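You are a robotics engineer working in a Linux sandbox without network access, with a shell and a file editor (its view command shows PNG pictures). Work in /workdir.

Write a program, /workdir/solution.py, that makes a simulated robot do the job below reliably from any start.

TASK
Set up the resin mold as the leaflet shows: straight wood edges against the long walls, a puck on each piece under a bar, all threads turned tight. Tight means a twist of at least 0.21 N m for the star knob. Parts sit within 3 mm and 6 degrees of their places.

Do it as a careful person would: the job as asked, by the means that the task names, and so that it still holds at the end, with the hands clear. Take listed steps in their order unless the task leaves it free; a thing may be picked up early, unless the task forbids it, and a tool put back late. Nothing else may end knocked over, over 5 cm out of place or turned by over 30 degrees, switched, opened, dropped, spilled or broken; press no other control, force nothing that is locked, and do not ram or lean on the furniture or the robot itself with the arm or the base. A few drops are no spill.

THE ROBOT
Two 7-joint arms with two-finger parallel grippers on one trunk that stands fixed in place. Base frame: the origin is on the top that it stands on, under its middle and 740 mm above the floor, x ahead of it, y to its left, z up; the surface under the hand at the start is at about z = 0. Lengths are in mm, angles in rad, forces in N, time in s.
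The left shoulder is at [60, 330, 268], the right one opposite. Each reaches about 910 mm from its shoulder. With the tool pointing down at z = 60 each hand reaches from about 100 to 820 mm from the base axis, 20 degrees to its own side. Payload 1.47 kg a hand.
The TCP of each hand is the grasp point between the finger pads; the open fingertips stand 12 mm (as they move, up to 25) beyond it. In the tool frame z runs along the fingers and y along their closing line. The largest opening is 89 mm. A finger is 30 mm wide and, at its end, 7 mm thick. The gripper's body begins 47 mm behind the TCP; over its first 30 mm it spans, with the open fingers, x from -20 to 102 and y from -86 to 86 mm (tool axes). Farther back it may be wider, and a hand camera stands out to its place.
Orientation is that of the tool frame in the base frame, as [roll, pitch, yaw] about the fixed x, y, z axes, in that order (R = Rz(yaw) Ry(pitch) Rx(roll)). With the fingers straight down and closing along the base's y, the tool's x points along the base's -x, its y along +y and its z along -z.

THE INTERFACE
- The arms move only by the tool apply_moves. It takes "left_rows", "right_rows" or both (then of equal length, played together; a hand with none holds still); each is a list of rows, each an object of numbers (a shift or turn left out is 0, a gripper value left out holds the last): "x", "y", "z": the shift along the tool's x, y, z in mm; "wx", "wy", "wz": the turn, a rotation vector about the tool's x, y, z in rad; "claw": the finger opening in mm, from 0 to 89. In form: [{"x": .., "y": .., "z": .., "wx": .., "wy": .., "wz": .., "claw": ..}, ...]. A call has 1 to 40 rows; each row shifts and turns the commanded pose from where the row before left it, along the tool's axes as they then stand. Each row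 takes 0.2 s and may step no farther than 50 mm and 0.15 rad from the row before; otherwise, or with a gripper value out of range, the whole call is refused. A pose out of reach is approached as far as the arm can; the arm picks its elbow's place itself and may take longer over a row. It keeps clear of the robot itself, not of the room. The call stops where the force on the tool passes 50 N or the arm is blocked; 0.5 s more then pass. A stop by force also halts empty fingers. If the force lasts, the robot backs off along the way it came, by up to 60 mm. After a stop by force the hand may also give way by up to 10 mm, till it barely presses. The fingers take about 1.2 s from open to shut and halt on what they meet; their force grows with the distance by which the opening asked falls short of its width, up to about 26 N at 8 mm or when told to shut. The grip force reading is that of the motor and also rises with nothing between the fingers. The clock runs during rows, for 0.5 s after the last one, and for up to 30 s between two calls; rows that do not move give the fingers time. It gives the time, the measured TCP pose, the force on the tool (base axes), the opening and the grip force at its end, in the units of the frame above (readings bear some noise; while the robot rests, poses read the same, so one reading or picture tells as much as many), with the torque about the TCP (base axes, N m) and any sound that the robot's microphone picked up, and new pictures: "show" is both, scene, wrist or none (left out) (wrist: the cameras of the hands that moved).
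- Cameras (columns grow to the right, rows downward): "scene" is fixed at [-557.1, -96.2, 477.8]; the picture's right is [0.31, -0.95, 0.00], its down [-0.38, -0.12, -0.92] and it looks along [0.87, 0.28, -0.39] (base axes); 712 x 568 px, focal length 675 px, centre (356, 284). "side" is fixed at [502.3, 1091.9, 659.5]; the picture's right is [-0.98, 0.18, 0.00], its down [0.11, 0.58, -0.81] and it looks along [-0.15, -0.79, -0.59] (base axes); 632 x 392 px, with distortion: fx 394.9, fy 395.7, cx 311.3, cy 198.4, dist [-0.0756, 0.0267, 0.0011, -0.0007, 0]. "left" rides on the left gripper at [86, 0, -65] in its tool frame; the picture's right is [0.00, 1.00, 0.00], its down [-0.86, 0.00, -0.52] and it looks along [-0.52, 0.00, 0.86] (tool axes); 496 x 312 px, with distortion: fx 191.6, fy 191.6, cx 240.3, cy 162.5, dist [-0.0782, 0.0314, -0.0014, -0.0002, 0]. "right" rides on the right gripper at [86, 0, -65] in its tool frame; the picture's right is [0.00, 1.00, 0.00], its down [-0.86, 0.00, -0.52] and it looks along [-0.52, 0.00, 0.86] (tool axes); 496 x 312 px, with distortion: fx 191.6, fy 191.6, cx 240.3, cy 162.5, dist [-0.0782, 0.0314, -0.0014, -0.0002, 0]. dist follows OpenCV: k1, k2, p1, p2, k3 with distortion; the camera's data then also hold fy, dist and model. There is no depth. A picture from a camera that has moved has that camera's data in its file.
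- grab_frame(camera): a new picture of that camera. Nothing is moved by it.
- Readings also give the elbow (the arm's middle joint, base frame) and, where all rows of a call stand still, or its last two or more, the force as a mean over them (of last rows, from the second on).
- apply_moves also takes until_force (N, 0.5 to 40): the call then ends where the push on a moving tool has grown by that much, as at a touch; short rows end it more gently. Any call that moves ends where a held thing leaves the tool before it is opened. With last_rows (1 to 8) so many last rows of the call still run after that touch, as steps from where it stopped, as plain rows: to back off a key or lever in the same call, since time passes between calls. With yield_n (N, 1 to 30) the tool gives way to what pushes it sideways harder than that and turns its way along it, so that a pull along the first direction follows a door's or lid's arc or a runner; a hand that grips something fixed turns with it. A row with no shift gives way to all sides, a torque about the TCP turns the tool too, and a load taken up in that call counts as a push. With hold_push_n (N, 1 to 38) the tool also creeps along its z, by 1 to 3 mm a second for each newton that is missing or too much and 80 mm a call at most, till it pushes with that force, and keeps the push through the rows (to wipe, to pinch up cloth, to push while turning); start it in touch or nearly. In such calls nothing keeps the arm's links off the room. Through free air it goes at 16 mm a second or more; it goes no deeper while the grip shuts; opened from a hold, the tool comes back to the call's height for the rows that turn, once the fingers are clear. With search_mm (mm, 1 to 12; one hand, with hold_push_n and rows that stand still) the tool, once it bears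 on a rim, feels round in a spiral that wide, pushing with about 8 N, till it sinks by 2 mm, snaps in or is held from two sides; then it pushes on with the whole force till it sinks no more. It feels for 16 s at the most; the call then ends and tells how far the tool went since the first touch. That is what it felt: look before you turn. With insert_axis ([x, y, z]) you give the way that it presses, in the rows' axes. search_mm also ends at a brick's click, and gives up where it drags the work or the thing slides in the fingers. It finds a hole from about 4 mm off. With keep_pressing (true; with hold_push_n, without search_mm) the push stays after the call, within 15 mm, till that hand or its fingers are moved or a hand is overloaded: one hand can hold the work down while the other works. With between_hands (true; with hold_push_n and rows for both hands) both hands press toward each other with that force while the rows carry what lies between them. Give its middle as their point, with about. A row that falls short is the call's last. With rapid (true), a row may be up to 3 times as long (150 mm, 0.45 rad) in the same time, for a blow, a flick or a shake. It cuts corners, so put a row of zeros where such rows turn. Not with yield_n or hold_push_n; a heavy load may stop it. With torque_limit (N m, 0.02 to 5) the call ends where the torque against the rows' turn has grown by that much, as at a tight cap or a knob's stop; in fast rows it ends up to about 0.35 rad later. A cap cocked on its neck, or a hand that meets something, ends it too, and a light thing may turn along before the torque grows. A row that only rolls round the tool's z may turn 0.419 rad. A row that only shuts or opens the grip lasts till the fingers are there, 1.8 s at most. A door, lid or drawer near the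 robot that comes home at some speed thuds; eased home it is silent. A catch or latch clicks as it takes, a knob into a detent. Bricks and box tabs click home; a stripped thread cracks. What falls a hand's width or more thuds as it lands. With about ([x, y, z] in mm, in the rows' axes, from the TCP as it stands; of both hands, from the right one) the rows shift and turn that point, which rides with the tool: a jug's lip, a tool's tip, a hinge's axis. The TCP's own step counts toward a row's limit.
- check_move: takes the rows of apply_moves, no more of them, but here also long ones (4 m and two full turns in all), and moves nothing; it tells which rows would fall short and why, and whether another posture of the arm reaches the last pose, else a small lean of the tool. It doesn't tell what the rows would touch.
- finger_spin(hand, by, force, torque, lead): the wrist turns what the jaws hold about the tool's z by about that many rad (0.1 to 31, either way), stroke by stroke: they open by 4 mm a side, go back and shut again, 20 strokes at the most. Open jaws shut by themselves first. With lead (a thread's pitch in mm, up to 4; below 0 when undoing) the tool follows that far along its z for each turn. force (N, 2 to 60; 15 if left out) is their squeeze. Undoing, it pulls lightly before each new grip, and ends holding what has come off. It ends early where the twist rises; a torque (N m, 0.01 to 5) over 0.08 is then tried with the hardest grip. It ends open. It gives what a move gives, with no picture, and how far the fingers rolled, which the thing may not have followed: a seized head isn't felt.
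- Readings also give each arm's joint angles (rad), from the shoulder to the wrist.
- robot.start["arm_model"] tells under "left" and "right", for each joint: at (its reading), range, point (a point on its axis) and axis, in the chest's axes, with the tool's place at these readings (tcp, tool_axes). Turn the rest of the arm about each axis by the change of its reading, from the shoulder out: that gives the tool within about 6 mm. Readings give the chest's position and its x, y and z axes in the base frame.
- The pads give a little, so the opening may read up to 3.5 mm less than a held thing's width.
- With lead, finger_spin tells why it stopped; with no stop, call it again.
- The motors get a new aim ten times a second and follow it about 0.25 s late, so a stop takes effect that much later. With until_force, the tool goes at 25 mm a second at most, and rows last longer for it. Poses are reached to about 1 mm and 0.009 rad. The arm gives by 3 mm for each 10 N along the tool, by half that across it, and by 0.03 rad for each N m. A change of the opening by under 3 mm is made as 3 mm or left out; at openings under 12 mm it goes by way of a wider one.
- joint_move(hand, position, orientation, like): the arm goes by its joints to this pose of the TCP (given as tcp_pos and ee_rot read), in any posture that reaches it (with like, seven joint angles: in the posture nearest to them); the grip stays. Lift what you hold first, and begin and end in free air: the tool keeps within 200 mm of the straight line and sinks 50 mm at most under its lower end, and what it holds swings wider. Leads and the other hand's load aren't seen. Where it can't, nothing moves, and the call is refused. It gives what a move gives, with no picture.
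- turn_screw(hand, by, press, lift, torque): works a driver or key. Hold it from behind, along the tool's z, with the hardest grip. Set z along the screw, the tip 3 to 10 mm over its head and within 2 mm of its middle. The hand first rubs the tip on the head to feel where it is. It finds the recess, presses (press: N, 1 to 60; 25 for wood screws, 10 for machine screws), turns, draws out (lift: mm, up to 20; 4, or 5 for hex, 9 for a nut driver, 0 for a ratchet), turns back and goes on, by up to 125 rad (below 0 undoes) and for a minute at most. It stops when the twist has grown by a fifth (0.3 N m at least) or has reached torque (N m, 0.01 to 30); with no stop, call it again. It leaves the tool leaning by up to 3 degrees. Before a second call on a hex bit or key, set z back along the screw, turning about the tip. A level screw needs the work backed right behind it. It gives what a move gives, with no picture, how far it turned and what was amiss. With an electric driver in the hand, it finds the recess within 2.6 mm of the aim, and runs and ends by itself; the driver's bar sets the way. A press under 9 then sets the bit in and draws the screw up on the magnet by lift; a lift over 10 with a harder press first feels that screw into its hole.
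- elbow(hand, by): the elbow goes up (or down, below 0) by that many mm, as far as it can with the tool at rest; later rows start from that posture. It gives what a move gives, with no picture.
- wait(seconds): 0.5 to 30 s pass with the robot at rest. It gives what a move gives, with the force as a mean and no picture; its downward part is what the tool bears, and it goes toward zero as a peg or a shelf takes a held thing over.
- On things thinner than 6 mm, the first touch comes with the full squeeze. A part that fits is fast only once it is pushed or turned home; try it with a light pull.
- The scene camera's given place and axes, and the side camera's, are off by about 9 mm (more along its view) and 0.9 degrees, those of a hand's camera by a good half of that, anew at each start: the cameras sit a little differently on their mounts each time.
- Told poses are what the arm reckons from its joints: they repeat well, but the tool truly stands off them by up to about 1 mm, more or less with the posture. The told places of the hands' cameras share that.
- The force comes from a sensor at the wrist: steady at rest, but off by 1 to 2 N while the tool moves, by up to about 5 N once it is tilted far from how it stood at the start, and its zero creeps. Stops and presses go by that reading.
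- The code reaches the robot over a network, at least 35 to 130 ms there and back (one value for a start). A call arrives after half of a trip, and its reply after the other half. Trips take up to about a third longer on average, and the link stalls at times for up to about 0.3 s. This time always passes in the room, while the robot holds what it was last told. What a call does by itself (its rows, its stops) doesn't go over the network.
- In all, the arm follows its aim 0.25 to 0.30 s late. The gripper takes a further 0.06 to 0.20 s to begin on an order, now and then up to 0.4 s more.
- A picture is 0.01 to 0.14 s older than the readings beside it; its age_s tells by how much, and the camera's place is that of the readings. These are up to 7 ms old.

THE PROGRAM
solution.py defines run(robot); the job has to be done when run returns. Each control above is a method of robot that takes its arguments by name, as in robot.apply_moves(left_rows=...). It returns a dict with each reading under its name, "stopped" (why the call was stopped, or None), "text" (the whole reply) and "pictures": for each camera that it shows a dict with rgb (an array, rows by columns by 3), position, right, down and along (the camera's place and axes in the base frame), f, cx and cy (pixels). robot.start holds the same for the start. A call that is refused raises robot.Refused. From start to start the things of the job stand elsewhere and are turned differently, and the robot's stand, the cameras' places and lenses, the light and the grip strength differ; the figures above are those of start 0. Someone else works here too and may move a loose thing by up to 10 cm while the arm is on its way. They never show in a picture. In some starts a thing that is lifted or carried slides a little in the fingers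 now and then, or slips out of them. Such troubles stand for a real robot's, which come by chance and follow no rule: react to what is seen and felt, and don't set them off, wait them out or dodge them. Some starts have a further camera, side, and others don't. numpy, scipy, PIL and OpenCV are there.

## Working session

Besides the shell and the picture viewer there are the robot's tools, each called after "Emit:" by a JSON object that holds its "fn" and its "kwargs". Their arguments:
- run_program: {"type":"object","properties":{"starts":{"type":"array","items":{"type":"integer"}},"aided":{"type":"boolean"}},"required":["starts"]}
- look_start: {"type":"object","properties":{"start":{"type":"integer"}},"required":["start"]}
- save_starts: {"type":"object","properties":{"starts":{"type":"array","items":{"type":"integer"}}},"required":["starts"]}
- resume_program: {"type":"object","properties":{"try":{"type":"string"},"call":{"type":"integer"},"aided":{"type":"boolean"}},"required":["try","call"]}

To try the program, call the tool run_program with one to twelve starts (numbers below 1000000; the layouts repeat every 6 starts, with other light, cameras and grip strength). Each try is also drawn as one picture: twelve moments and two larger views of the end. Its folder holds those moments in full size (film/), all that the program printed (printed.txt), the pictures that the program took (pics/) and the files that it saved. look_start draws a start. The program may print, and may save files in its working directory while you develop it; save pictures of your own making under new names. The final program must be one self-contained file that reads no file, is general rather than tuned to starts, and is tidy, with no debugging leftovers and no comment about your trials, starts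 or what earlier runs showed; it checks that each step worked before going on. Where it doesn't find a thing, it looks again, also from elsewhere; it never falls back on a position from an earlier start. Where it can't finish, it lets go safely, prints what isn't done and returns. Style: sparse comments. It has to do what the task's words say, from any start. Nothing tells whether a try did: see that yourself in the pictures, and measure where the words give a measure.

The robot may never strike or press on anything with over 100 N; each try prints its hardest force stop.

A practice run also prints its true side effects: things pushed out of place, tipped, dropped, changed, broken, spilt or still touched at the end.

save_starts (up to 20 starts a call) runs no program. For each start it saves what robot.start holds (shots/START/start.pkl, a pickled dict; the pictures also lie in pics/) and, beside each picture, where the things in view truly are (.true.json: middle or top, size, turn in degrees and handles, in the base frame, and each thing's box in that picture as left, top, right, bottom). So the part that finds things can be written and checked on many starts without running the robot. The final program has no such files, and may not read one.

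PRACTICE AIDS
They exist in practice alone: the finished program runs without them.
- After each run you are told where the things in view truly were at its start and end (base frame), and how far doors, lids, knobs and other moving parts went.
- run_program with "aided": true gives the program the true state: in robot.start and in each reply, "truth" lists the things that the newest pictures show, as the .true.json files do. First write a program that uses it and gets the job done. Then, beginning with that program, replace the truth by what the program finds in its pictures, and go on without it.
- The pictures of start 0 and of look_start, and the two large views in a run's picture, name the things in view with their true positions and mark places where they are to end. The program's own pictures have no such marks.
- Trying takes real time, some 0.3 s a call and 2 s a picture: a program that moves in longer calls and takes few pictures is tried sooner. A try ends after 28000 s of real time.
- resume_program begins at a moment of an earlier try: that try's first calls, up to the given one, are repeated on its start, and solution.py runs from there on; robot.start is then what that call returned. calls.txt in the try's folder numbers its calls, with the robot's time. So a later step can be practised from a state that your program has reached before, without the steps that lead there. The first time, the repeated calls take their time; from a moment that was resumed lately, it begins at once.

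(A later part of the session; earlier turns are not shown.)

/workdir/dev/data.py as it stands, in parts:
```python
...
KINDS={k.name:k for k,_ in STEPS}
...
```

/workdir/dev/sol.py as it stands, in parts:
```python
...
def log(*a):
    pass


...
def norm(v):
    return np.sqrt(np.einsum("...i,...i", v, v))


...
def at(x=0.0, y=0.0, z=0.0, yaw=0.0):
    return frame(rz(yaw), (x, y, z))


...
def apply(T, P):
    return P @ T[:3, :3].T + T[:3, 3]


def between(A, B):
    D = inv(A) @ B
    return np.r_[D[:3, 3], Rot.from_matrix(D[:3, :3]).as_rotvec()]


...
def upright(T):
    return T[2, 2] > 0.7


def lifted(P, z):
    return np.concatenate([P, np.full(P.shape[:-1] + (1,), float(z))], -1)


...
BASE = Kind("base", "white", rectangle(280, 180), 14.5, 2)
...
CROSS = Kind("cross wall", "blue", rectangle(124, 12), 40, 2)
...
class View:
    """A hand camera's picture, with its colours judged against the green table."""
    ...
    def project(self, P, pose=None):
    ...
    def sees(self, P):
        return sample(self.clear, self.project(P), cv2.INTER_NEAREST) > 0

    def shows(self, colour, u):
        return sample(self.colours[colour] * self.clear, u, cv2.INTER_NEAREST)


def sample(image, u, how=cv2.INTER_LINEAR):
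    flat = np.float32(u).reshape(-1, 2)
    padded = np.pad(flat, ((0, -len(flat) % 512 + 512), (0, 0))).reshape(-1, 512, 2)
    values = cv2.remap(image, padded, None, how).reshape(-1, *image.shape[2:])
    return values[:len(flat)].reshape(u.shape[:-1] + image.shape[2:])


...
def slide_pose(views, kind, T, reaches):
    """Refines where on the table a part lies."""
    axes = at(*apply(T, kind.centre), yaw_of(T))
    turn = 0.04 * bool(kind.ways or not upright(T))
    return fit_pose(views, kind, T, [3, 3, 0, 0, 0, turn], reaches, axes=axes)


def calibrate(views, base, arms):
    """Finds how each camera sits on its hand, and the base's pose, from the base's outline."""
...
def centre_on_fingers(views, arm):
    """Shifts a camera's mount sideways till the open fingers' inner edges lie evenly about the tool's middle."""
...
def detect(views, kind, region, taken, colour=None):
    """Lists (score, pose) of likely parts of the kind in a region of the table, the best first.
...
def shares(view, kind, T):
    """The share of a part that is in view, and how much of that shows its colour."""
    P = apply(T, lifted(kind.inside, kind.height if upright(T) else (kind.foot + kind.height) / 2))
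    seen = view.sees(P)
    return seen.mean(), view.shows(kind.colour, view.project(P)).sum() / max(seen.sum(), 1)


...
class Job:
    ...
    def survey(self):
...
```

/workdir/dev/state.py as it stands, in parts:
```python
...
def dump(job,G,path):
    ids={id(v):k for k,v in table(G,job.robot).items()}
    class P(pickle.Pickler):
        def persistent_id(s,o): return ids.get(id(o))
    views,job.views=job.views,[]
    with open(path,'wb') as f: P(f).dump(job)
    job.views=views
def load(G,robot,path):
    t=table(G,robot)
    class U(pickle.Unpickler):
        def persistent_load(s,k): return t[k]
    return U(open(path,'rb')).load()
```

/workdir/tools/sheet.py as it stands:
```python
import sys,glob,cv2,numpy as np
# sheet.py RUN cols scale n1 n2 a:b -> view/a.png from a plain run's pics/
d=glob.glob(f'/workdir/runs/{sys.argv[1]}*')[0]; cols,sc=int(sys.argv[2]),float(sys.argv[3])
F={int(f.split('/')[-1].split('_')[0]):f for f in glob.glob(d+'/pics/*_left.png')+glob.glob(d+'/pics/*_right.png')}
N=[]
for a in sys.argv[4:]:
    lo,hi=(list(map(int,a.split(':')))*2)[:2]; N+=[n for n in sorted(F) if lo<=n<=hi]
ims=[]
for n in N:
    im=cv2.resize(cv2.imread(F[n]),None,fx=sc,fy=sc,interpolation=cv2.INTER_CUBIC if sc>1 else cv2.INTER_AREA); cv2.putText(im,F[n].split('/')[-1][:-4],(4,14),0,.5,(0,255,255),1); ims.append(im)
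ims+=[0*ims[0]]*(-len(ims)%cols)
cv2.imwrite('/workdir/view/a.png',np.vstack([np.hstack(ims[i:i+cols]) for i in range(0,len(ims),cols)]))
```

View /workdir/view/a.png

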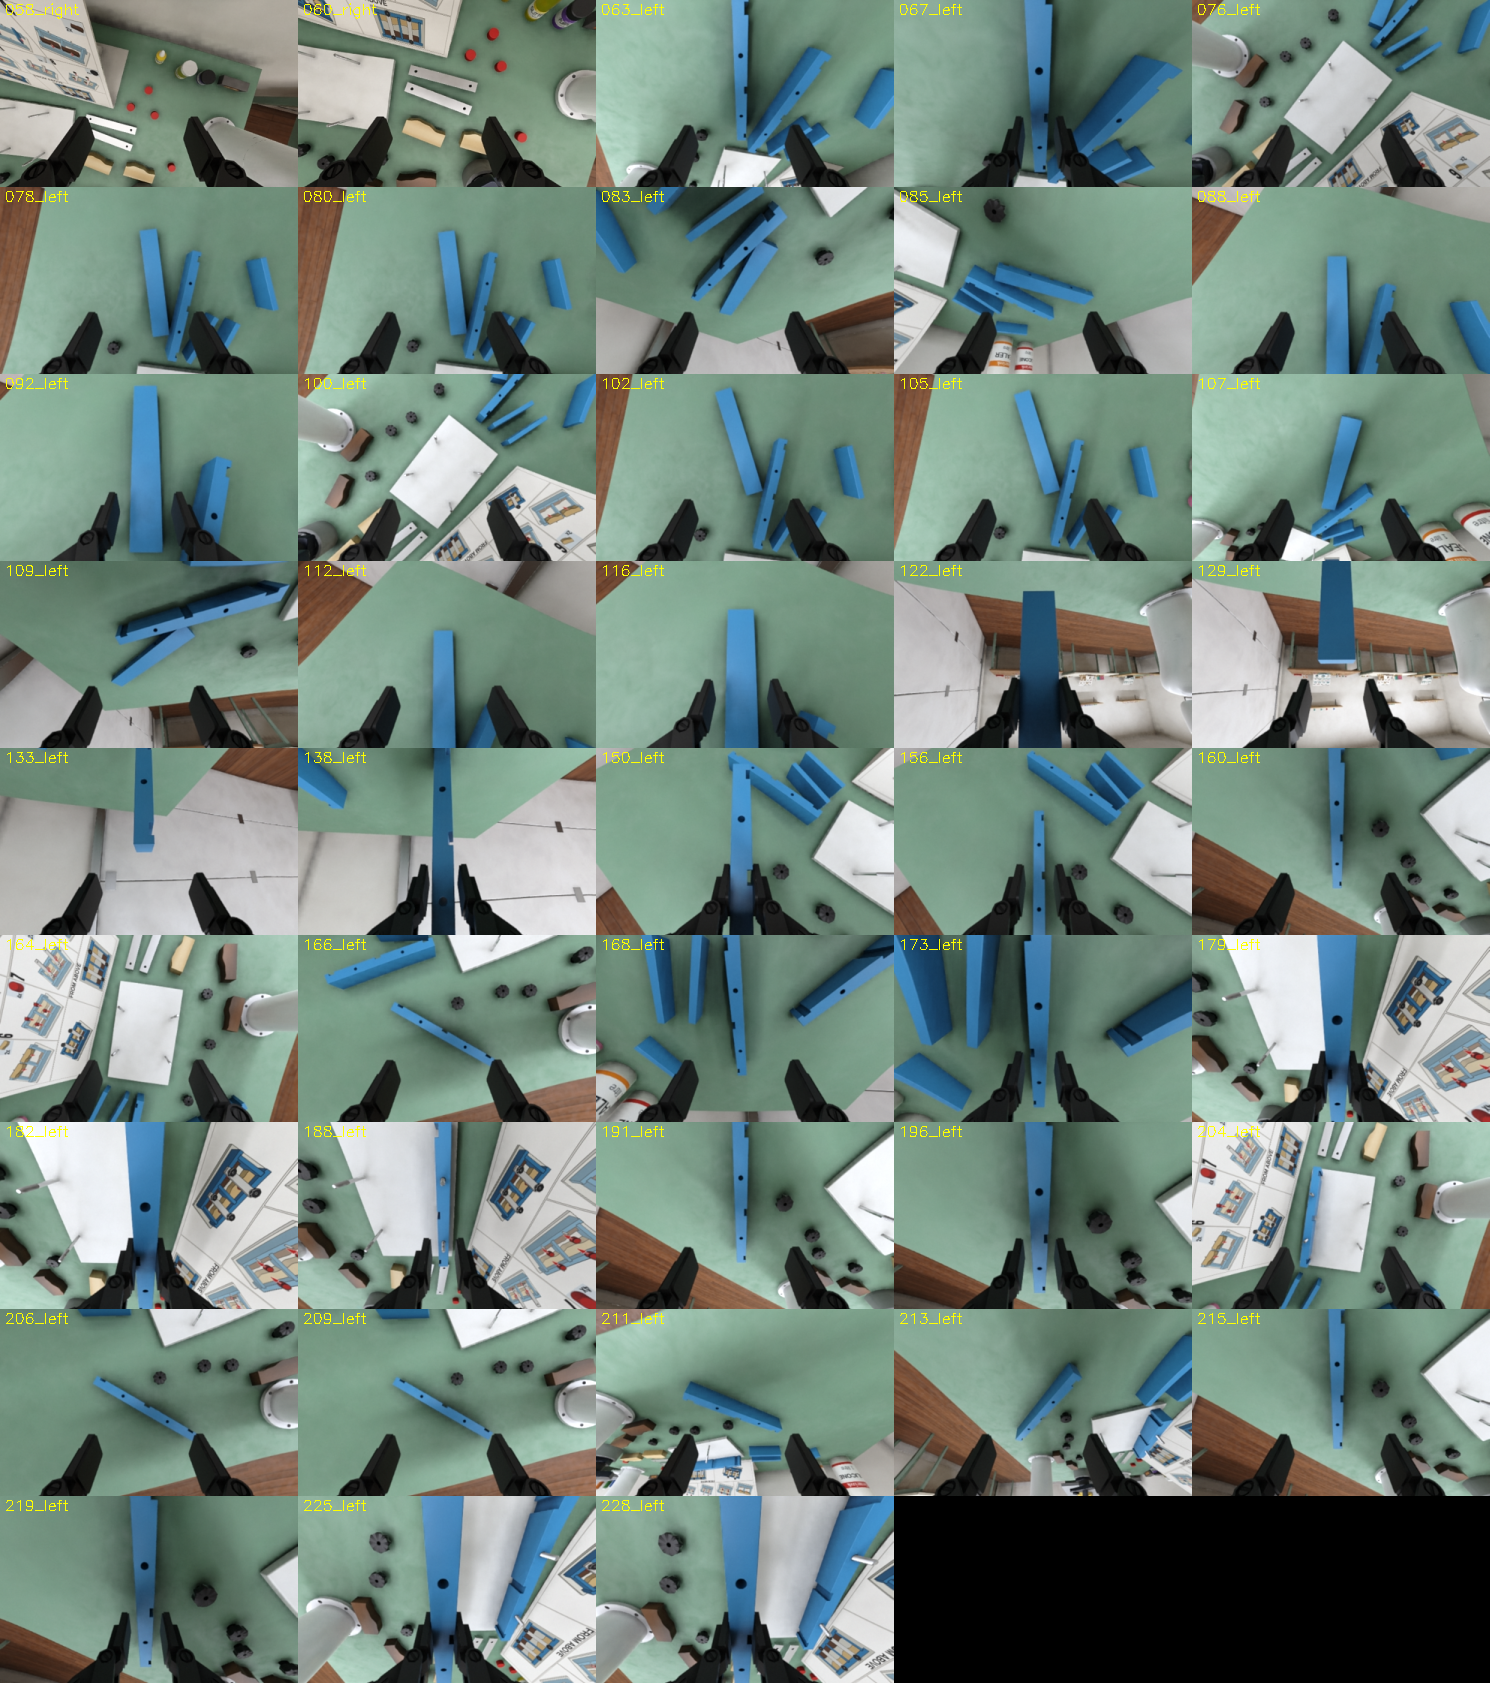

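Emit:
{"fn": "run_program", "kwargs": {"starts": [92,93,94,95,96,97]}}

```text
start 92: the program ran to its end; ended at 1348 s after 623 calls; force stops 0; side effects: none; picture: runs/035_start92/film.png
truly, at the start (base frame, mm): mold base middle [371.0, 217.0, 40.0], turned -137.0 degrees; long wall middle [525.0, 508.0, 20.0], turned -150.0 degrees; long wall middle [598.0, 484.0, 20.0], turned -134.0 degrees; cross wall middle [554.0, 381.0, 20.0], turned -46.0 degrees; cross wall middle [629.0, 331.0, 20.0], turned -54.0 degrees; cross wall middle [706.0, 505.0, 20.0], turned -49.0 degrees; walnut piece middle [137.0, 189.0, 12.0], turned -133.0 degrees; red puck middle [297.0, -109.0, 8.0], turned -169.0 degrees; walnut piece middle [33.0, 186.0, 12.0], turned -120.0 degrees; red puck middle [106.0, -127.0, 8.0], turned -166.0 degrees; maple piece middle [187.0, 61.0, 12.0], turned -134.0 degrees; red puck middle [272.0, -153.0, 8.0], turned -133.0 degrees; maple piece middle [83.0, -69.0, 12.0], turned -132.0 degrees; red puck middle [189.0, -144.0, 8.0], turned -160.0 degrees; clamp bar middle [247.0, -8.0, 5.0], turned -47.0 degrees; clamp bar middle [273.0, -42.0, 5.0], turned -45.0 degrees
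truly, at the end (base frame, mm): mold base middle [371.0, 217.0, 40.0], turned -137.0 degrees; long wall middle [324.0, 268.0, 35.0], turned -137.0 degrees; long wall middle [417.0, 168.0, 35.0], turned 43.0 degrees; cross wall middle [453.0, 294.0, 35.0], turned 43.0 degrees; cross wall middle [371.0, 218.0, 35.0], turned 44.0 degrees; cross wall middle [288.0, 141.0, 35.0], turned -137.0 degrees; walnut piece middle [304.0, 205.0, 27.0], turned -138.0 degrees; red puck middle [301.0, 210.0, 47.0], turned -6.0 degrees; walnut piece middle [386.0, 283.0, 27.0], turned -137.0 degrees; red puck middle [438.0, 227.0, 47.0], turned -60.0 degrees; maple piece middle [437.0, 229.0, 27.0], turned 43.0 degrees; red puck middle [356.0, 151.0, 47.0], turned -90.0 degrees; maple piece middle [354.0, 152.0, 27.0], turned 43.0 degrees; red puck middle [384.0, 286.0, 47.0], turned 3.0 degrees; clamp bar middle [412.0, 255.0, 60.0], turned 43.0 degrees; clamp bar middle [329.0, 180.0, 60.0], turned 43.0 degrees
Trying again: the puck is not where it was
The mold is set up.

start 93: the program ran to its end; ended at 1283 s after 548 calls; force stops 0; side effects: none; picture: runs/035_start93/film.png
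truly, at the start (base frame, mm): mold base middle [440.0, -156.0, 40.0], turned -40.0 degrees; long wall middle [119.0, -5.0, 20.0], turned -50.0 degrees; long wall middle [159.0, 48.0, 20.0], turned -49.0 degrees; cross wall middle [271.0, 5.0, 20.0], turned 45.0 degrees; cross wall middle [267.0, 59.0, 20.0], turned 42.0 degrees; cross wall middle [159.0, 116.0, 20.0], turned 50.0 degrees; walnut piece middle [432.0, -466.0, 12.0], turned -46.0 degrees; red puck middle [804.0, -346.0, 8.0], turned -61.0 degrees; walnut piece middle [616.0, -542.0, 12.0], turned -7.0 degrees; red puck middle [785.0, -500.0, 8.0], turned -17.0 degrees; maple piece middle [563.0, -375.0, 12.0], turned -45.0 degrees; red puck middle [730.0, -431.0, 8.0], turned -10.0 degrees; maple piece middle [664.0, -462.0, 12.0], turned -49.0 degrees; red puck middle [868.0, -420.0, 8.0], turned -33.0 degrees; clamp bar middle [647.0, -344.0, 5.0], turned 35.0 degrees; clamp bar middle [691.0, -285.0, 5.0], turned 48.0 degrees
truly, at the end (base frame, mm): mold base middle [439.0, -155.0, 40.0], turned -40.0 degrees; long wall middle [395.0, -208.0, 35.0], turned -40.0 degrees; long wall middle [483.0, -104.0, 35.0], turned 140.0 degrees; cross wall middle [526.0, -227.0, 35.0], turned -40.0 degrees; cross wall middle [440.0, -155.0, 35.0], turned -40.0 degrees; cross wall middle [354.0, -83.0, 35.0], turned 140.0 degrees; walnut piece middle [373.0, -148.0, 27.0], turned -40.0 degrees; red puck middle [509.0, -161.0, 47.0], turned -11.0 degrees; walnut piece middle [459.0, -221.0, 27.0], turned -40.0 degrees; red puck middle [457.0, -222.0, 47.0], turned -148.0 degrees; maple piece middle [508.0, -164.0, 27.0], turned 140.0 degrees; red puck middle [423.0, -89.0, 47.0], turned 39.0 degrees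; maple piece middle [421.0, -92.0, 27.0], turned 140.0 degrees; red puck middle [371.0, -149.0, 47.0], turned -163.0 degrees; clamp bar middle [397.0, -119.0, 60.0], turned 140.0 degrees; clamp bar middle [483.0, -191.0, 60.0], turned 140.0 degrees
The mold is set up.

start 94: the program ran to its end; ended at 1477 s after 638 calls; force stops 0; side effects: none; picture: runs/035_start94/film.png
truly, at the start (base frame, mm): mold base middle [374.0, 197.0, 40.0], turned -134.0 degrees; long wall middle [498.0, 518.0, 20.0], turned -154.0 degrees; long wall middle [590.0, 477.0, 20.0], turned -133.0 degrees; cross wall middle [556.0, 374.0, 20.0], turned -43.0 degrees; cross wall middle [655.0, 332.0, 20.0], turned -60.0 degrees; cross wall middle [744.0, 455.0, 20.0], turned -61.0 degrees; walnut piece middle [143.0, 178.0, 12.0], turned -155.0 degrees; red puck middle [203.0, -180.0, 8.0], turned -119.0 degrees; walnut piece middle [24.0, 116.0, 12.0], turned -137.0 degrees; red puck middle [26.0, -94.0, 8.0], turned -157.0 degrees; maple piece middle [213.0, 59.0, 12.0], turned -134.0 degrees; red puck middle [324.0, -125.0, 8.0], turned -111.0 degrees; maple piece middle [101.0, -29.0, 12.0], turned -133.0 degrees; red puck middle [77.0, -146.0, 8.0], turned -106.0 degrees; clamp bar middle [229.0, -12.0, 5.0], turned -36.0 degrees; clamp bar middle [280.0, -64.0, 5.0], turned -44.0 degrees
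truly, at the end (base frame, mm): mold base middle [373.0, 198.0, 40.0], turned -134.0 degrees; long wall middle [323.0, 245.0, 35.0], turned -134.0 degrees; long wall middle [421.0, 150.0, 35.0], turned 46.0 degrees; cross wall middle [451.0, 278.0, 35.0], turned -134.0 degrees; cross wall middle [372.0, 197.0, 35.0], turned -134.0 degrees; cross wall middle [294.0, 118.0, 35.0], turned -134.0 degrees; walnut piece middle [307.0, 182.0, 27.0], turned -135.0 degrees; red puck middle [441.0, 209.0, 47.0], turned -103.0 degrees; walnut piece middle [384.0, 264.0, 27.0], turned -134.0 degrees; red puck middle [305.0, 186.0, 47.0], turned -172.0 degrees; maple piece middle [360.0, 131.0, 27.0], turned 46.0 degrees; red puck middle [383.0, 266.0, 47.0], turned 55.0 degrees; maple piece middle [437.0, 211.0, 27.0], turned 46.0 degrees; red puck middle [362.0, 129.0, 47.0], turned -121.0 degrees; clamp bar middle [412.0, 238.0, 60.0], turned 46.0 degrees; clamp bar middle [334.0, 157.0, 60.0], turned -134.0 degrees
Trying again: the maple piece is not where it was
The mold is set up.

start 95: the program ran to its end; ended at 904 s after 471 calls; force stops 0; side effects: none; picture: runs/035_start95/film.png
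truly, at the start (base frame, mm): mold base middle [380.0, 162.0, 40.0], turned -133.0 degrees; long wall middle [518.0, 485.0, 20.0], turned -118.0 degrees; long wall middle [581.0, 412.0, 20.0], turned -137.0 degrees; cross wall middle [567.0, 301.0, 20.0], turned -37.0 degrees; cross wall middle [579.0, 166.0, 20.0], turned -57.0 degrees; cross wall middle [694.0, 309.0, 20.0], turned -62.0 degrees; walnut piece middle [81.0, 147.0, 12.0], turned -117.0 degrees; red puck middle [161.0, -155.0, 8.0], turned -140.0 degrees; walnut piece middle [146.0, 39.0, 12.0], turned -147.0 degrees; red puck middle [96.0, -212.0, 8.0], turned -113.0 degrees; maple piece middle [224.0, 13.0, 12.0], turned -142.0 degrees; red puck middle [263.0, -261.0, 8.0], turned -102.0 degrees; maple piece middle [77.0, -117.0, 12.0], turned -120.0 degrees; red puck middle [206.0, -283.0, 8.0], turned -113.0 degrees; clamp bar middle [242.0, -68.0, 5.0], turned -37.0 degrees; clamp bar middle [346.0, -83.0, 5.0], turned -50.0 degrees
truly, at the end (base frame, mm): mold base middle [380.0, 162.0, 40.0], turned -133.0 degrees; long wall middle [430.0, 116.0, 35.0], turned 47.0 degrees; long wall middle [330.0, 207.0, 35.0], turned -133.0 degrees; cross wall middle [381.0, 162.0, 35.0], turned -133.0 degrees; cross wall middle [457.0, 243.0, 35.0], turned -133.0 degrees; cross wall middle [694.0, 309.0, 20.0], turned -62.0 degrees; walnut piece middle [81.0, 147.0, 12.0], turned -117.0 degrees; red puck middle [161.0, -155.0, 8.0], turned -140.0 degrees; walnut piece middle [146.0, 39.0, 12.0], turned -147.0 degrees; red puck middle [96.0, -212.0, 8.0], turned -113.0 degrees; maple piece middle [224.0, 13.0, 12.0], turned -142.0 degrees; red puck middle [263.0, -261.0, 8.0], turned -102.0 degrees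; maple piece middle [77.0, -117.0, 12.0], turned -120.0 degrees; red puck middle [206.0, -283.0, 8.0], turned -113.0 degrees; clamp bar middle [242.0, -68.0, 5.0], turned -37.0 degrees; clamp bar middle [346.0, -83.0, 5.0], turned -50.0 degrees
Trying again: the cross wall is not where it was
Trying again: the cross wall is not where it was
Trying again: the cross wall is not where it was
Trying again: the cross wall is not where it was
Trying again: the cross wall is not where it was
Trying again: the cross wall is not where it was
Trying again: the cross wall is not where it was
Trying again: the cross wall is not where it was
Trying again: the cross wall is not where it was
Trying again: the cross wall is not where it was
Trying again: the cross wall is not where it was
Trying again: the cross wall is not where it was
Trying again: the cross wall is not where it was
Trying again: the cross wall is not where it was
Trying again: the cross wall is not where it was
Trying again: the cross wall is not where it was
Trying again: the cross wall is not where it was
Trying again: the cross wall is not where it was
Stopped: a cross wall could not be fitted
Not done: 1 x cross wall, 2 x walnut piece, 2 x maple piece, 4 x puck, 2 x clamp bar, 4 x star knob

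start 96: the program ran to its end; ended at 1440 s after 649 calls; force stops 0; side effects: none; picture: runs/035_start96/film.png
truly, at the start (base frame, mm): mold base middle [388.0, 201.0, 40.0], turned -129.0 degrees; long wall middle [524.0, 534.0, 20.0], turned -112.0 degrees; long wall middle [573.0, 452.0, 20.0], turned -135.0 degrees; cross wall middle [576.0, 360.0, 20.0], turned -60.0 degrees; cross wall middle [615.0, 318.0, 20.0], turned -57.0 degrees; cross wall middle [772.0, 396.0, 20.0], turned -14.0 degrees; walnut piece middle [139.0, 281.0, 12.0], turned -133.0 degrees; red puck middle [289.0, -127.0, 8.0], turned -123.0 degrees; walnut piece middle [80.0, 147.0, 12.0], turned -121.0 degrees; red puck middle [46.0, -141.0, 8.0], turned -111.0 degrees; maple piece middle [186.0, 60.0, 12.0], turned -142.0 degrees; red puck middle [228.0, -180.0, 8.0], turned -121.0 degrees; maple piece middle [89.0, -43.0, 12.0], turned -138.0 degrees; red puck middle [306.0, -202.0, 8.0], turned -142.0 degrees; clamp bar middle [237.0, -8.0, 5.0], turned -51.0 degrees; clamp bar middle [273.0, -42.0, 5.0], turned -45.0 degrees
truly, at the end (base frame, mm): mold base middle [388.0, 202.0, 40.0], turned -128.0 degrees; long wall middle [442.0, 160.0, 35.0], turned 52.0 degrees; long wall middle [335.0, 245.0, 35.0], turned -128.0 degrees; cross wall middle [457.0, 291.0, 35.0], turned -128.0 degrees; cross wall middle [389.0, 201.0, 35.0], turned -128.0 degrees; cross wall middle [319.0, 113.0, 35.0], turned -128.0 degrees; walnut piece middle [393.0, 270.0, 27.0], turned -128.0 degrees; red puck middle [321.0, 182.0, 47.0], turned 79.0 degrees; walnut piece middle [324.0, 180.0, 27.0], turned -128.0 degrees; red puck middle [456.0, 221.0, 47.0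], turned 2.0 degrees; maple piece middle [383.0, 134.0, 27.0], turned 52.0 degrees; red puck middle [391.0, 271.0, 47.0], turned 22.0 degrees; maple piece middle [452.0, 222.0, 27.0], turned 52.0 degrees; red puck middle [387.0, 133.0, 47.0], turned -61.0 degrees; clamp bar middle [354.0, 158.0, 60.0], turned 52.0 degrees; clamp bar middle [423.0, 246.0, 60.0], turned 52.0 degrees
The mold is set up.

start 97: the program ran to its end; ended at 1343 s after 606 calls; force stops 0; side effects: none; picture: runs/035_start97/film.png
truly, at the start (base frame, mm): mold base middle [384.0, 144.0, 40.0], turned -139.0 degrees; long wall middle [470.0, 461.0, 20.0], turned -103.0 degrees; long wall middle [576.0, 396.0, 20.0], turned -131.0 degrees; cross wall middle [567.0, 288.0, 20.0], turned -31.0 degrees; cross wall middle [611.0, 233.0, 20.0], turned -38.0 degrees; cross wall middle [765.0, 348.0, 20.0], turned -21.0 degrees; walnut piece middle [92.0, 153.0, 12.0], turned -150.0 degrees; red puck middle [253.0, -223.0, 8.0], turned -141.0 degrees; walnut piece middle [143.0, 53.0, 12.0], turned -167.0 degrees; red puck middle [114.0, -189.0, 8.0], turned -150.0 degrees; maple piece middle [200.0, -10.0, 12.0], turned -134.0 degrees; red puck middle [328.0, -230.0, 8.0], turned -121.0 degrees; maple piece middle [69.0, -112.0, 12.0], turned -131.0 degrees; red puck middle [136.0, -280.0, 8.0], turned -151.0 degrees; clamp bar middle [227.0, -69.0, 5.0], turned -45.0 degrees; clamp bar middle [262.0, -118.0, 5.0], turned -47.0 degrees
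truly, at the end (base frame, mm): mold base middle [384.0, 144.0, 40.0], turned -139.0 degrees; long wall middle [339.0, 196.0, 35.0], turned -139.0 degrees; long wall middle [430.0, 93.0, 35.0], turned 42.0 degrees; cross wall middle [385.0, 144.0, 35.0], turned -139.0 degrees; cross wall middle [301.0, 69.0, 35.0], turned -138.0 degrees; cross wall middle [468.0, 219.0, 35.0], turned -138.0 degrees; walnut piece middle [317.0, 135.0, 27.0], turned -139.0 degrees; red puck middle [315.0, 139.0, 47.0], turned 109.0 degrees; walnut piece middle [402.0, 210.0, 27.0], turned -139.0 degrees; red puck middle [452.0, 152.0, 47.0], turned -139.0 degrees; maple piece middle [450.0, 153.0, 27.0], turned 42.0 degrees; red puck middle [369.0, 76.0, 47.0], turned 101.0 degrees; maple piece middle [367.0, 79.0, 27.0], turned 42.0 degrees; red puck middle [400.0, 211.0, 47.0], turned 100.0 degrees; clamp bar middle [426.0, 182.0, 60.0], turned 41.0 degrees; clamp bar middle [343.0, 107.0, 60.0], turned 41.0 degrees
The mold is set up.
```

```bash
cd /workdir; python tools/chk.py <<'E'
92 371 217 -137 L 324 268 -137 417 168 43 C 453 294 43 371 218 44 288 141 -137 W 304 205 -138 386 283 -137 M 437 229 43 354 152 43 P 301 210 438 227 356 151 384 286 B 412 255 43 329 180 43
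93 439 -155 -40 L 395 -208 -40 483 -104 140 C 526 -227 -40 440 -155 -40 354 -83 140 W 373 -148 -40 459 -221 -40 M 508 -164 140 421 -92 140 P 509 -161 457 -222 423 -89 371 -149 B 397 -119 140 483 -191 140
94 373 198 -134 L 323 245 -134 421 150 46 C 451 278 -134 372 197 -134 294 118 -134 W 307 182 -135 384 264 -134 M 360 131 46 437 211 46 P 441 209 305 186 383 266 362 129 B 412 238 46 334 157 -134
96 388 202 -128 L 442 160 52 335 245 -128 C 457 291 -128 389 201 -128 319 113 -128 W 393 270 -128 324 180 -128 M 383 134 52 452 222 52 P 321 182 456 221 391 271 387 133 B 354 158 52 423 246 52
97 384 144 -138.6 L 339 196 -139 430 93 42 C 385 144 -139 301 69 -138 468 219 -138 W 317 135 -139 402 210 -139 M 450 153 42 367 79 42 P 315 139 452 152 369 76 400 211 B 426 182 41 343 107 41
E
ls runs/035_start95/pics | grep png | tr '\n' ' ' | sed 's/.png//g;s/_left/L/g;s/_right/R/g' ; python tools/sheet.py 035_start95 4 0.75 150:225
```

```text
92 slots 15 frame -137.0 L 1.4/0 C 1.2/1 W 1.3/1 M 1.7/0 P 2.6/0 B 1.6/0
93 slots 15 frame -40.0 L 1.1/0 C 1.2/0 W 1.8/0 M 2.6/0 P 1.5/0 B 1.1/0
94 slots 15 frame -134.0 L 1.2/0 C 1.4/0 W 1.8/1 M 2.2/0 P 1.5/0 B 0.7/0
96 slots 15 frame -128.0 L 1.3/0 C 1.4/0 W 1.0/0 M 1.0/0 P 2.1/0 B 0.5/0
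97 slots 15 frame -138.6 L 1.0/1 C 1.4/1 W 1.2/0 M 0.8/1 P 2.1/0 B 1.0/0
000L 000R 000_scene 000_side 008L 011R 014L 017R 019L 022R 024L 027R 030L 032L 035L 037L 042R 045R 047R 050R 053L 056L 060L 063L 067L 071L 078L 081L 087L 090L 095L 101L 104L 110L 113L 118L 123L 127L 132L 138L 145L 148L 152L 158L 161L 168L 172L 176L 181L 184L 186L 188L 190L 193L 197L 202L 204L 207L 209L 211L 213L 218L 223L 225L 227L 229L 232L 234L 238L 244L 246L 248L 250L 252L 255L 259L 264L 266L 268L 270L 273L 275L 279L 284L 286L 288L 291L 293L 295L 299L 305L 307L 309L 311L 313L 315L 319L 325L 327L 329L 331L 333L 335L 340L 345L 347L 349L 351L 353L 355L 360L 365L 367L 369L 371L 373L 375L 380L 385L 387L 389L 391L 393L 395L 400L 405L 407L 409L 411L 413L 415L 419L 425L 427L 429L 431L 433L 435L 439L 445L 447L 449L 451L 453L 455L 459L 464L 467L 469L 471L 473L 475L 479L 484L 486L 488L 490L 493L 495L 499L 504L 506L 508L 510L 512L 514L 518L 
```

View /workdir/view/a.png

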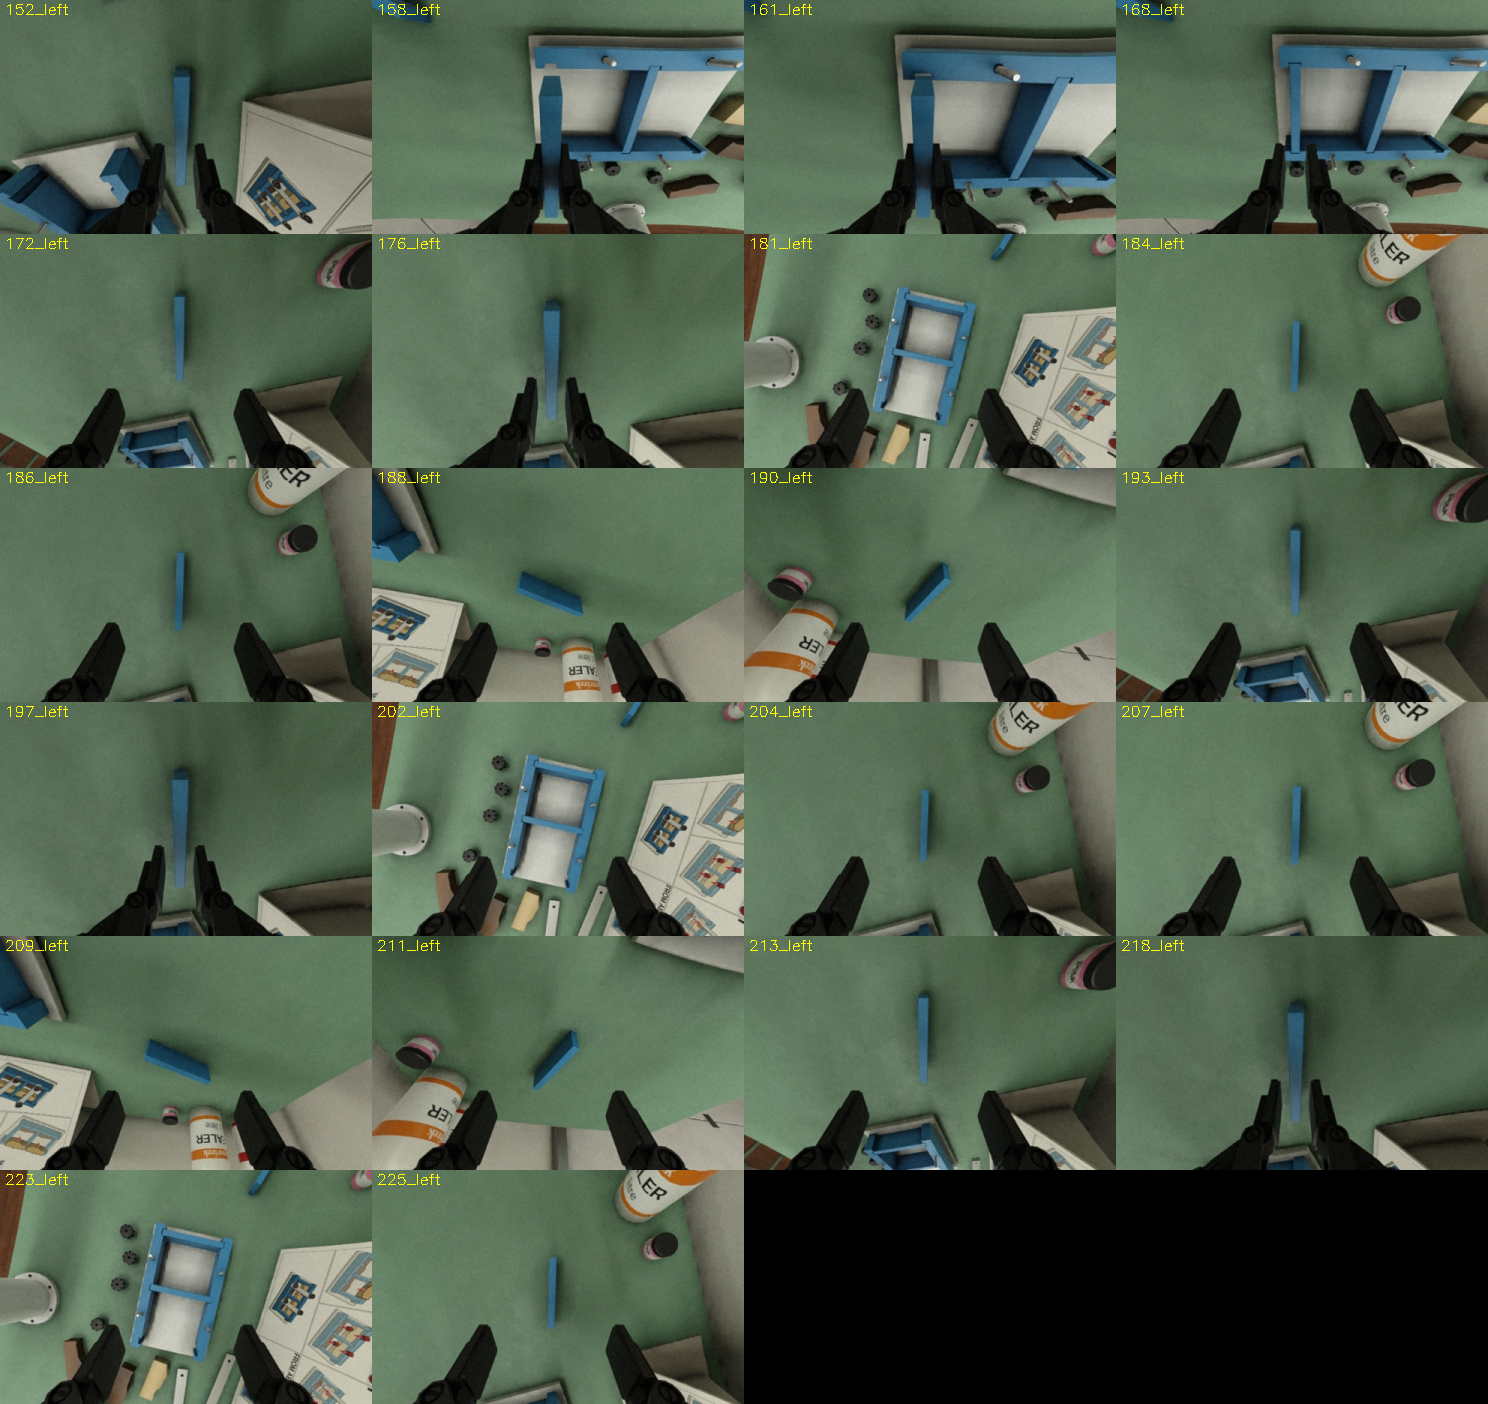

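```bash
cd /workdir; cat > dev/plain.py <<'E'
"""Views from a plain run's pics/ folder, calibrated from its survey."""
import sys,json,glob,cv2,numpy as np,types
sys.path.insert(0,'/workdir/dev')
from sol import *
np.set_printoptions(precision=2,suppress=True,linewidth=200)
class Run:
    def __init__(s,name,upto=52):
        s.d=glob.glob(f'/workdir/runs/{name}*')[0]+'/pics/'
        s.arms={h:types.SimpleNamespace(name=h,mount=np.zeros(6),opening=89,green=np.array([115.,140,112])) for h in('left','right')}
        s.F={int(f.split('/')[-1].split('_')[0]):f for f in glob.glob(s.d+'*_left.png')+glob.glob(s.d+'*_right.png')}
        S=[s.V(n) for n in sorted(s.F) if 0<n<=upto]; A=list(s.arms.values())
        found=detect(S,BASE,((-100,-900),(1000,900)),lambda P:P[...,2]<0)
        s.base=calibrate(S,calibrate(S,found[0][1],A),A); s.S=S
        for a in A: centre_on_fingers(S,a)
    def V(s,n,w=89):
        f=s.F[n]; h=f.split('_')[-1][:-4]
        p=json.load(open(f[:-3]+'json')); p['rgb']=cv2.imread(f)[...,::-1]; s.arms[h].opening=w
        v=View(p,s.arms[h]); v.green=s.arms[h].green
        v.logs=np.log((cv2.GaussianBlur(v.rgb,(0,0),0.6)+6)/v.green)
        return v
E
cat > dev/t_95.py <<'E'
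from plain import *
R=Run('035_start95')
T0=at(694,309,0,np.radians(28))
for n,w in((172,89),(176,24),(193,89),(197,24),(218,24)):
    v=R.V(n,w); T,c=slide_pose([v],CROSS,T0,(8,4,2,2))
    P=apply(T,np.c_[np.linspace(-58,58,9),np.zeros(9),np.full(9,40)])
    L=sample(v.logs,v.project(P))
    print(n,between(T0,T),c,shares(v,CROSS,T),v.green); print('  red',L[:,0]-L[:,1]); print('  blue',L[:,2]-L[:,1]); print('  light',L[:,1])
E
cd dev; python t_95.py
```

```text
172 [-0.6   0.06 -0.    0.    0.    0.  ] 127 (np.float64(1.0), np.float64(1.0)) [ 93.08 115.78  91.5 ]
  red [-0.16 -0.2  -0.23 -0.27 -0.31 -0.42 -0.4  -0.38 -0.4 ]
  blue [0.39 0.43 0.42 0.44 0.43 0.44 0.46 0.45 0.46]
  light [ 0.04  0.   -0.02 -0.06 -0.09 -0.18 -0.16 -0.11 -0.07]
176 [-0.07  0.3   0.    0.    0.    0.  ] 77 (np.float64(1.0), np.float64(0.55625)) [ 97.86 122.45  95.96]
  red [-0.06 -0.08 -0.1  -0.09 -0.09 -0.2  -0.34 -0.41 -0.41]
  blue [0.37 0.38 0.37 0.37 0.41 0.4  0.46 0.46 0.47]
  light [ 0.06  0.04 -0.03 -0.13 -0.26 -0.26 -0.22 -0.15 -0.13]
193 [0.   0.03 0.   0.   0.   0.  ] 122 (np.float64(1.0), np.float64(1.0)) [ 94.98 118.11  93.36]
  red [-0.19 -0.2  -0.25 -0.27 -0.31 -0.39 -0.38 -0.39 -0.41]
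  blue [0.41 0.41 0.42 0.43 0.45 0.46 0.45 0.45 0.44]
  light [ 0.02  0.02 -0.01 -0.05 -0.11 -0.18 -0.11 -0.09 -0.05]
197 [0.08 0.54 0.   0.   0.   0.  ] 88 (np.float64(1.0), np.float64(0.5875)) [ 89.42 112.07  87.7 ]
  red [-0.07 -0.08 -0.08 -0.1  -0.09 -0.2  -0.34 -0.4  -0.38]
  blue [0.38 0.39 0.41 0.38 0.39 0.42 0.45 0.46 0.46]
  light [ 0.07  0.03 -0.05 -0.14 -0.26 -0.28 -0.23 -0.14 -0.11]
218 [0.35 0.33 0.   0.   0.   0.  ] 89 (np.float64(1.0), np.float64(0.5979166666666667)) [ 87.27 109.42  85.62]
  red [-0.05 -0.08 -0.09 -0.08 -0.1  -0.22 -0.34 -0.41 -0.39]
  blue [0.38 0.38 0.37 0.39 0.39 0.43 0.44 0.46 0.47]
  light [ 0.08  0.04 -0.01 -0.13 -0.26 -0.29 -0.2  -0.14 -0.13]
```

```bash
cd /workdir/dev; ls -d ../runs/0{2[1-9],3[03]}_*/pics.pkl | wc -l; cat > t_share.py <<'E'
from data import *
import glob,sys
from collections import defaultdict
D=defaultdict(list); PIX=defaultdict(list)
for d in sorted(sum([glob.glob(f'/workdir/runs/{a}*') for a in sys.argv[1:]],[])):
    run=d.split('/')[-1]
    try: V,arms=load(run)
    except Exception as e: continue
    for i,v in enumerate(V):
        c=v.ctx
        if not c or not c.get('stack') or c['held'][v.hand]: continue
        st=[s for s in c['stack'] if s in('approach','take','step_back')]
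        if not st: continue
        near=sorted([(norm(apply(T,KINDS[k].centre)-v.tool[:3,3]),j) for j,(k,T,slot) in enumerate(c['parts']) if norm(apply(T,KINDS[k].centre)[:2]-v.tool[:2,3])<60])
        if not near: continue
        k,T,slot=c['parts'][near[0][1]]; kind=KINDS[k]
        if not upright(T): continue
        T,n=slide_pose([v],kind,T,(8,4,2,2))
        P=apply(T,lifted(kind.inside,kind.height)); seen=v.sees(P); u=v.project(P)
        if seen.sum()<5: continue
        g=v.shows('green',u).sum()/seen.sum(); s=shares(v,kind,T)
        D[k,st[-1]].append((round(s[1],2),round(g,2),round(s[0],2),n,run,i))
        if g<0.1:
            L=sample(np.log((cv2.GaussianBlur(v.rgb,(0,0),0.6)+6)/v.green),u[seen]); PIX[k].append(L[np.random.default_rng(0).integers(len(L),size=60)])
for key in sorted(D):
    x=sorted(D[key]); print(key,len(x),'min count',sorted(t[3] for t in x)[:4],' '.join(f'{a}/{g}/{s}/{n}({r[:3]}_{r[9:]}:{i})' for a,g,s,n,r,i in x[:5]))
pickle.dump({k:np.vstack(v) for k,v in PIX.items()},open('pix.pkl','wb'))
E
OMP_NUM_THREADS=1 python t_share.py 021 028 029 030 033
```

```text
38
('clamp bar', 'approach') 47 min count [205, 214, 218, 218] 0.96/0.0/1.0/218(029_3:168) 0.96/0.0/1.0/224(030_75:97) 0.97/0.0/1.0/218(029_3:161) 0.97/0.0/1.0/220(029_3:173) 0.97/0.0/1.0/222(030_75:102)
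('clamp bar', 'step_back') 20 min count [130, 138, 144, 176] 0.86/0.0/1.0/177(030_79:118) 0.88/0.0/1.0/176(033_73:115) 0.88/0.0/1.0/185(030_76:110) 0.89/0.0/1.0/179(030_74:110) 0.91/0.0/1.0/192(030_77:111)
('clamp bar', 'take') 59 min count [198, 198, 204, 212] 0.96/0.0/1.0/219(021_57:93) 0.97/0.0/1.0/204(029_0:201) 0.97/0.0/1.0/214(030_75:103) 0.97/0.0/1.0/216(021_57:101) 0.97/0.0/1.0/217(028_68:117)
('cross wall', 'approach') 92 min count [48, 55, 58, 58] 0.78/0.06/1.0/48(028_65:55) 0.84/0.0/1.0/58(028_65:124) 0.84/0.04/1.0/58(028_65:71) 0.84/0.04/1.0/58(028_65:79) 0.84/0.04/1.0/58(028_65:95)
('cross wall', 'step_back') 49 min count [33, 36, 38, 38] 1.0/0.0/0.5/33(033_73:72) 1.0/0.0/0.51/40(030_77:58) 1.0/0.0/0.53/36(033_68:57) 1.0/0.0/0.53/40(030_79:75) 1.0/0.0/0.58/38(033_72:64)
('cross wall', 'take') 127 min count [44, 50, 51, 51] 0.71/0.01/1.0/44(028_65:56) 0.75/0.01/1.0/53(028_65:88) 0.76/0.01/1.0/50(028_65:72) 0.76/0.01/1.0/53(028_65:64) 0.76/0.01/1.0/53(028_65:80)
('long wall', 'approach') 55 min count [190, 258, 259, 263] 0.74/0.01/0.9/190(029_4:135) 0.99/0.0/0.97/282(029_5:41) 1.0/0.0/0.91/258(033_73:27) 1.0/0.0/0.91/259(028_73:27) 1.0/0.0/0.91/267(028_67:25)
('long wall', 'step_back') 27 min count [126, 139, 145, 179] 0.81/0.0/1.0/126(033_68:66) 0.81/0.0/1.0/139(030_79:63) 0.83/0.0/1.0/179(030_77:53) 0.87/0.0/1.0/213(030_78:80) 0.88/0.0/1.0/195(030_77:81)
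('long wall', 'take') 78 min count [237, 238, 239, 240] 0.97/0.0/0.93/246(029_5:27) 0.98/0.0/0.91/245(028_65:30) 0.99/0.0/0.91/241(029_0:60) 0.99/0.0/0.91/251(028_66:33) 0.99/0.0/0.92/252(021_59:28)
('maple piece', 'approach') 64 min count [99, 100, 102, 104] 1.0/0.0/1.0/99(029_4:68) 1.0/0.0/1.0/100(030_74:63) 1.0/0.0/1.0/102(028_64:69) 1.0/0.0/1.0/104(029_0:108) 1.0/0.0/1.0/104(029_1:89)
('maple piece', 'step_back') 36 min count [8, 8, 8, 8] 0.51/0.0/1.0/9(030_75:76) 0.51/0.0/1.0/9(033_72:84) 0.51/0.0/1.0/9(033_73:67) 0.52/0.0/1.0/9(033_85:82) 0.52/0.0/1.0/10(033_68:73)
('maple piece', 'take') 94 min count [0, 0, 0, 0] 0.0/1.0/1.0/0(021_57:64) 0.0/1.0/1.0/0(029_0:109) 0.0/1.0/1.0/0(030_77:62) 0.0/1.0/1.0/0(033_85:63) 1.0/0.0/1.0/92(029_4:69)
('puck', 'approach') 106 min count [12, 15, 17, 17] 0.88/0.0/1.0/12(029_5:115) 1.0/0.0/1.0/15(033_85:88) 1.0/0.0/1.0/17(028_70:84) 1.0/0.0/1.0/17(029_4:103) 1.0/0.0/1.0/17(033_73:80)
('puck', 'step_back') 43 min count [11, 11, 11, 12] 1.0/0.0/1.0/11(030_74:90) 1.0/0.0/1.0/11(030_74:95) 1.0/0.0/1.0/11(033_68:99) 1.0/0.0/1.0/12(030_79:89) 1.0/0.0/1.0/12(033_85:87)
('puck', 'take') 134 min count [0, 0, 6, 15] 0.0/1.0/1.0/0(033_72:91) 0.0/1.0/1.0/0(033_73:86) 0.79/0.0/1.0/6(029_5:116) 1.0/0.0/1.0/15(021_59:81) 1.0/0.0/1.0/15(029_5:123)
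('star knob', 'approach') 99 min count [28, 28, 29, 29] 0.97/0.0/1.0/28(028_64:130) 0.98/0.0/1.0/33(028_70:109) 0.98/0.0/1.0/33(030_78:134) 0.98/0.0/1.0/35(033_85:122) 0.99/0.0/1.0/28(029_4:123)
('star knob', 'step_back') 64 min count [7, 19, 21, 21] 0.94/0.0/1.0/25(030_78:148) 0.95/0.0/1.0/29(033_73:120) 0.97/0.0/1.0/26(030_76:115) 0.97/0.0/1.0/30(033_73:137) 0.98/0.0/1.0/26(030_76:141)
('star knob', 'take') 119 min count [26, 26, 27, 27] 0.95/0.0/1.0/28(028_64:123) 0.96/0.0/1.0/31(029_3:194) 0.97/0.0/1.0/32(033_73:134) 0.98/0.0/1.0/28(028_64:131) 0.98/0.0/1.0/29(028_66:158)
('walnut piece', 'approach') 62 min count [90, 90, 91, 91] 0.98/0.0/1.0/113(029_3:91) 0.99/0.0/1.0/90(030_78:64) 0.99/0.0/1.0/91(030_78:70) 0.99/0.0/1.0/95(028_73:54) 0.99/0.0/1.0/101(028_66:77)
('walnut piece', 'step_back') 25 min count [6, 7, 8, 9] 0.49/0.0/1.0/6(030_75:62) 0.5/0.0/1.0/9(033_68:59) 0.51/0.0/1.0/8(030_77:60) 0.52/0.0/1.0/7(030_75:55) 0.52/0.0/1.0/9(030_76:55)
('walnut piece', 'take') 85 min count [0, 0, 0, 74] 0.0/0.97/1.0/0(021_54:53) 0.0/1.0/1.0/0(030_78:47) 0.11/0.88/1.0/0(028_62:54) 0.92/0.0/1.0/111(029_0:102) 0.98/0.0/1.0/99(021_54:52)
```

```bash
cd /workdir/dev; cat > t_scat.py <<'E'
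import pickle,numpy as np,cv2
P=pickle.load(open('pix.pkl','rb'))
col={'long wall':(255,120,0),'cross wall':(255,200,0),'walnut piece':(30,80,160),'maple piece':(100,220,255),'puck':(0,0,255),'clamp bar':(255,255,255),'star knob':(200,0,200)}
im=np.zeros((700,1500,3),np.uint8)
def a(r,b): return np.int32(np.c_[(r+1)*300,(0.9-b)*420])
def c(r,l): return np.int32(np.c_[950+(r+.2)*450,(1-l)*280])
for t in np.arange(-1,2,.2):
    cv2.line(im,a(t,-2)[0],a(t,2)[0],(50,50,50)); cv2.line(im,a(-1,t)[0],a(2,t)[0],(50,50,50)); cv2.putText(im,f'{t:.1f}',a(t,.85)[0],0,.35,(0,255,0)); cv2.putText(im,f'{t:.1f}',a(-1,t)[0],0,.35,(0,255,0))
    cv2.putText(im,f'{t:.1f}',c(t,.95)[0],0,.35,(0,255,0)); cv2.putText(im,f'{t-.4:.1f}',c(-.2,t-.4)[0],0,.35,(0,255,0))
for k,L in P.items():
    r,l,b=L[:,0]-L[:,1],L[:,1],L[:,2]-L[:,1]
    print(k,*[np.percentile(x,[.3,2,50,98,99.7]).round(2) for x in(r,b,l)])
    for u in (a(r,b),c(r,l)[r>-.2]):
        u=u[(u>=0).all(1)&(u<[1500,700]).all(1)]; im[u[:,1],u[:,0]]=col[k]
cv2.imwrite('../view/a.png',im)
E
python t_scat.py
```

```text
long wall [-0.74 -0.56 -0.41 -0.12  0.17] [0.16 0.35 0.45 0.51 0.6 ] [-1.55 -0.6  -0.12  0.1   0.18]
cross wall [-0.57 -0.54 -0.37 -0.1   0.2 ] [-0.01  0.35  0.44  0.5   0.53] [-0.8  -0.52 -0.08  0.11  0.2 ]
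walnut piece [-0.34  0.18  0.46  0.61  0.63] [-0.24 -0.22 -0.06  0.16  0.49] [-1.51 -1.08 -0.57 -0.08  0.04]
maple piece [-0.29  0.2   0.34  0.39  0.41] [-0.27 -0.23 -0.12  0.14  0.43] [-1.27 -0.32  0.17  0.34  0.38]
puck [0.97 1.12 1.47 1.67 1.72] [-0.01  0.01  0.08  0.13  0.16] [-1.59 -1.47 -1.07 -0.71 -0.57]
clamp bar [0.1  0.18 0.22 0.25 0.25] [0.01 0.1  0.15 0.19 0.21] [-1.5  -0.26  0.21  0.58  0.66]
star knob [0.13 0.17 0.23 0.28 0.32] [0.05 0.09 0.15 0.2  0.23] [-2.6  -2.09 -1.14 -0.52 -0.41]
```

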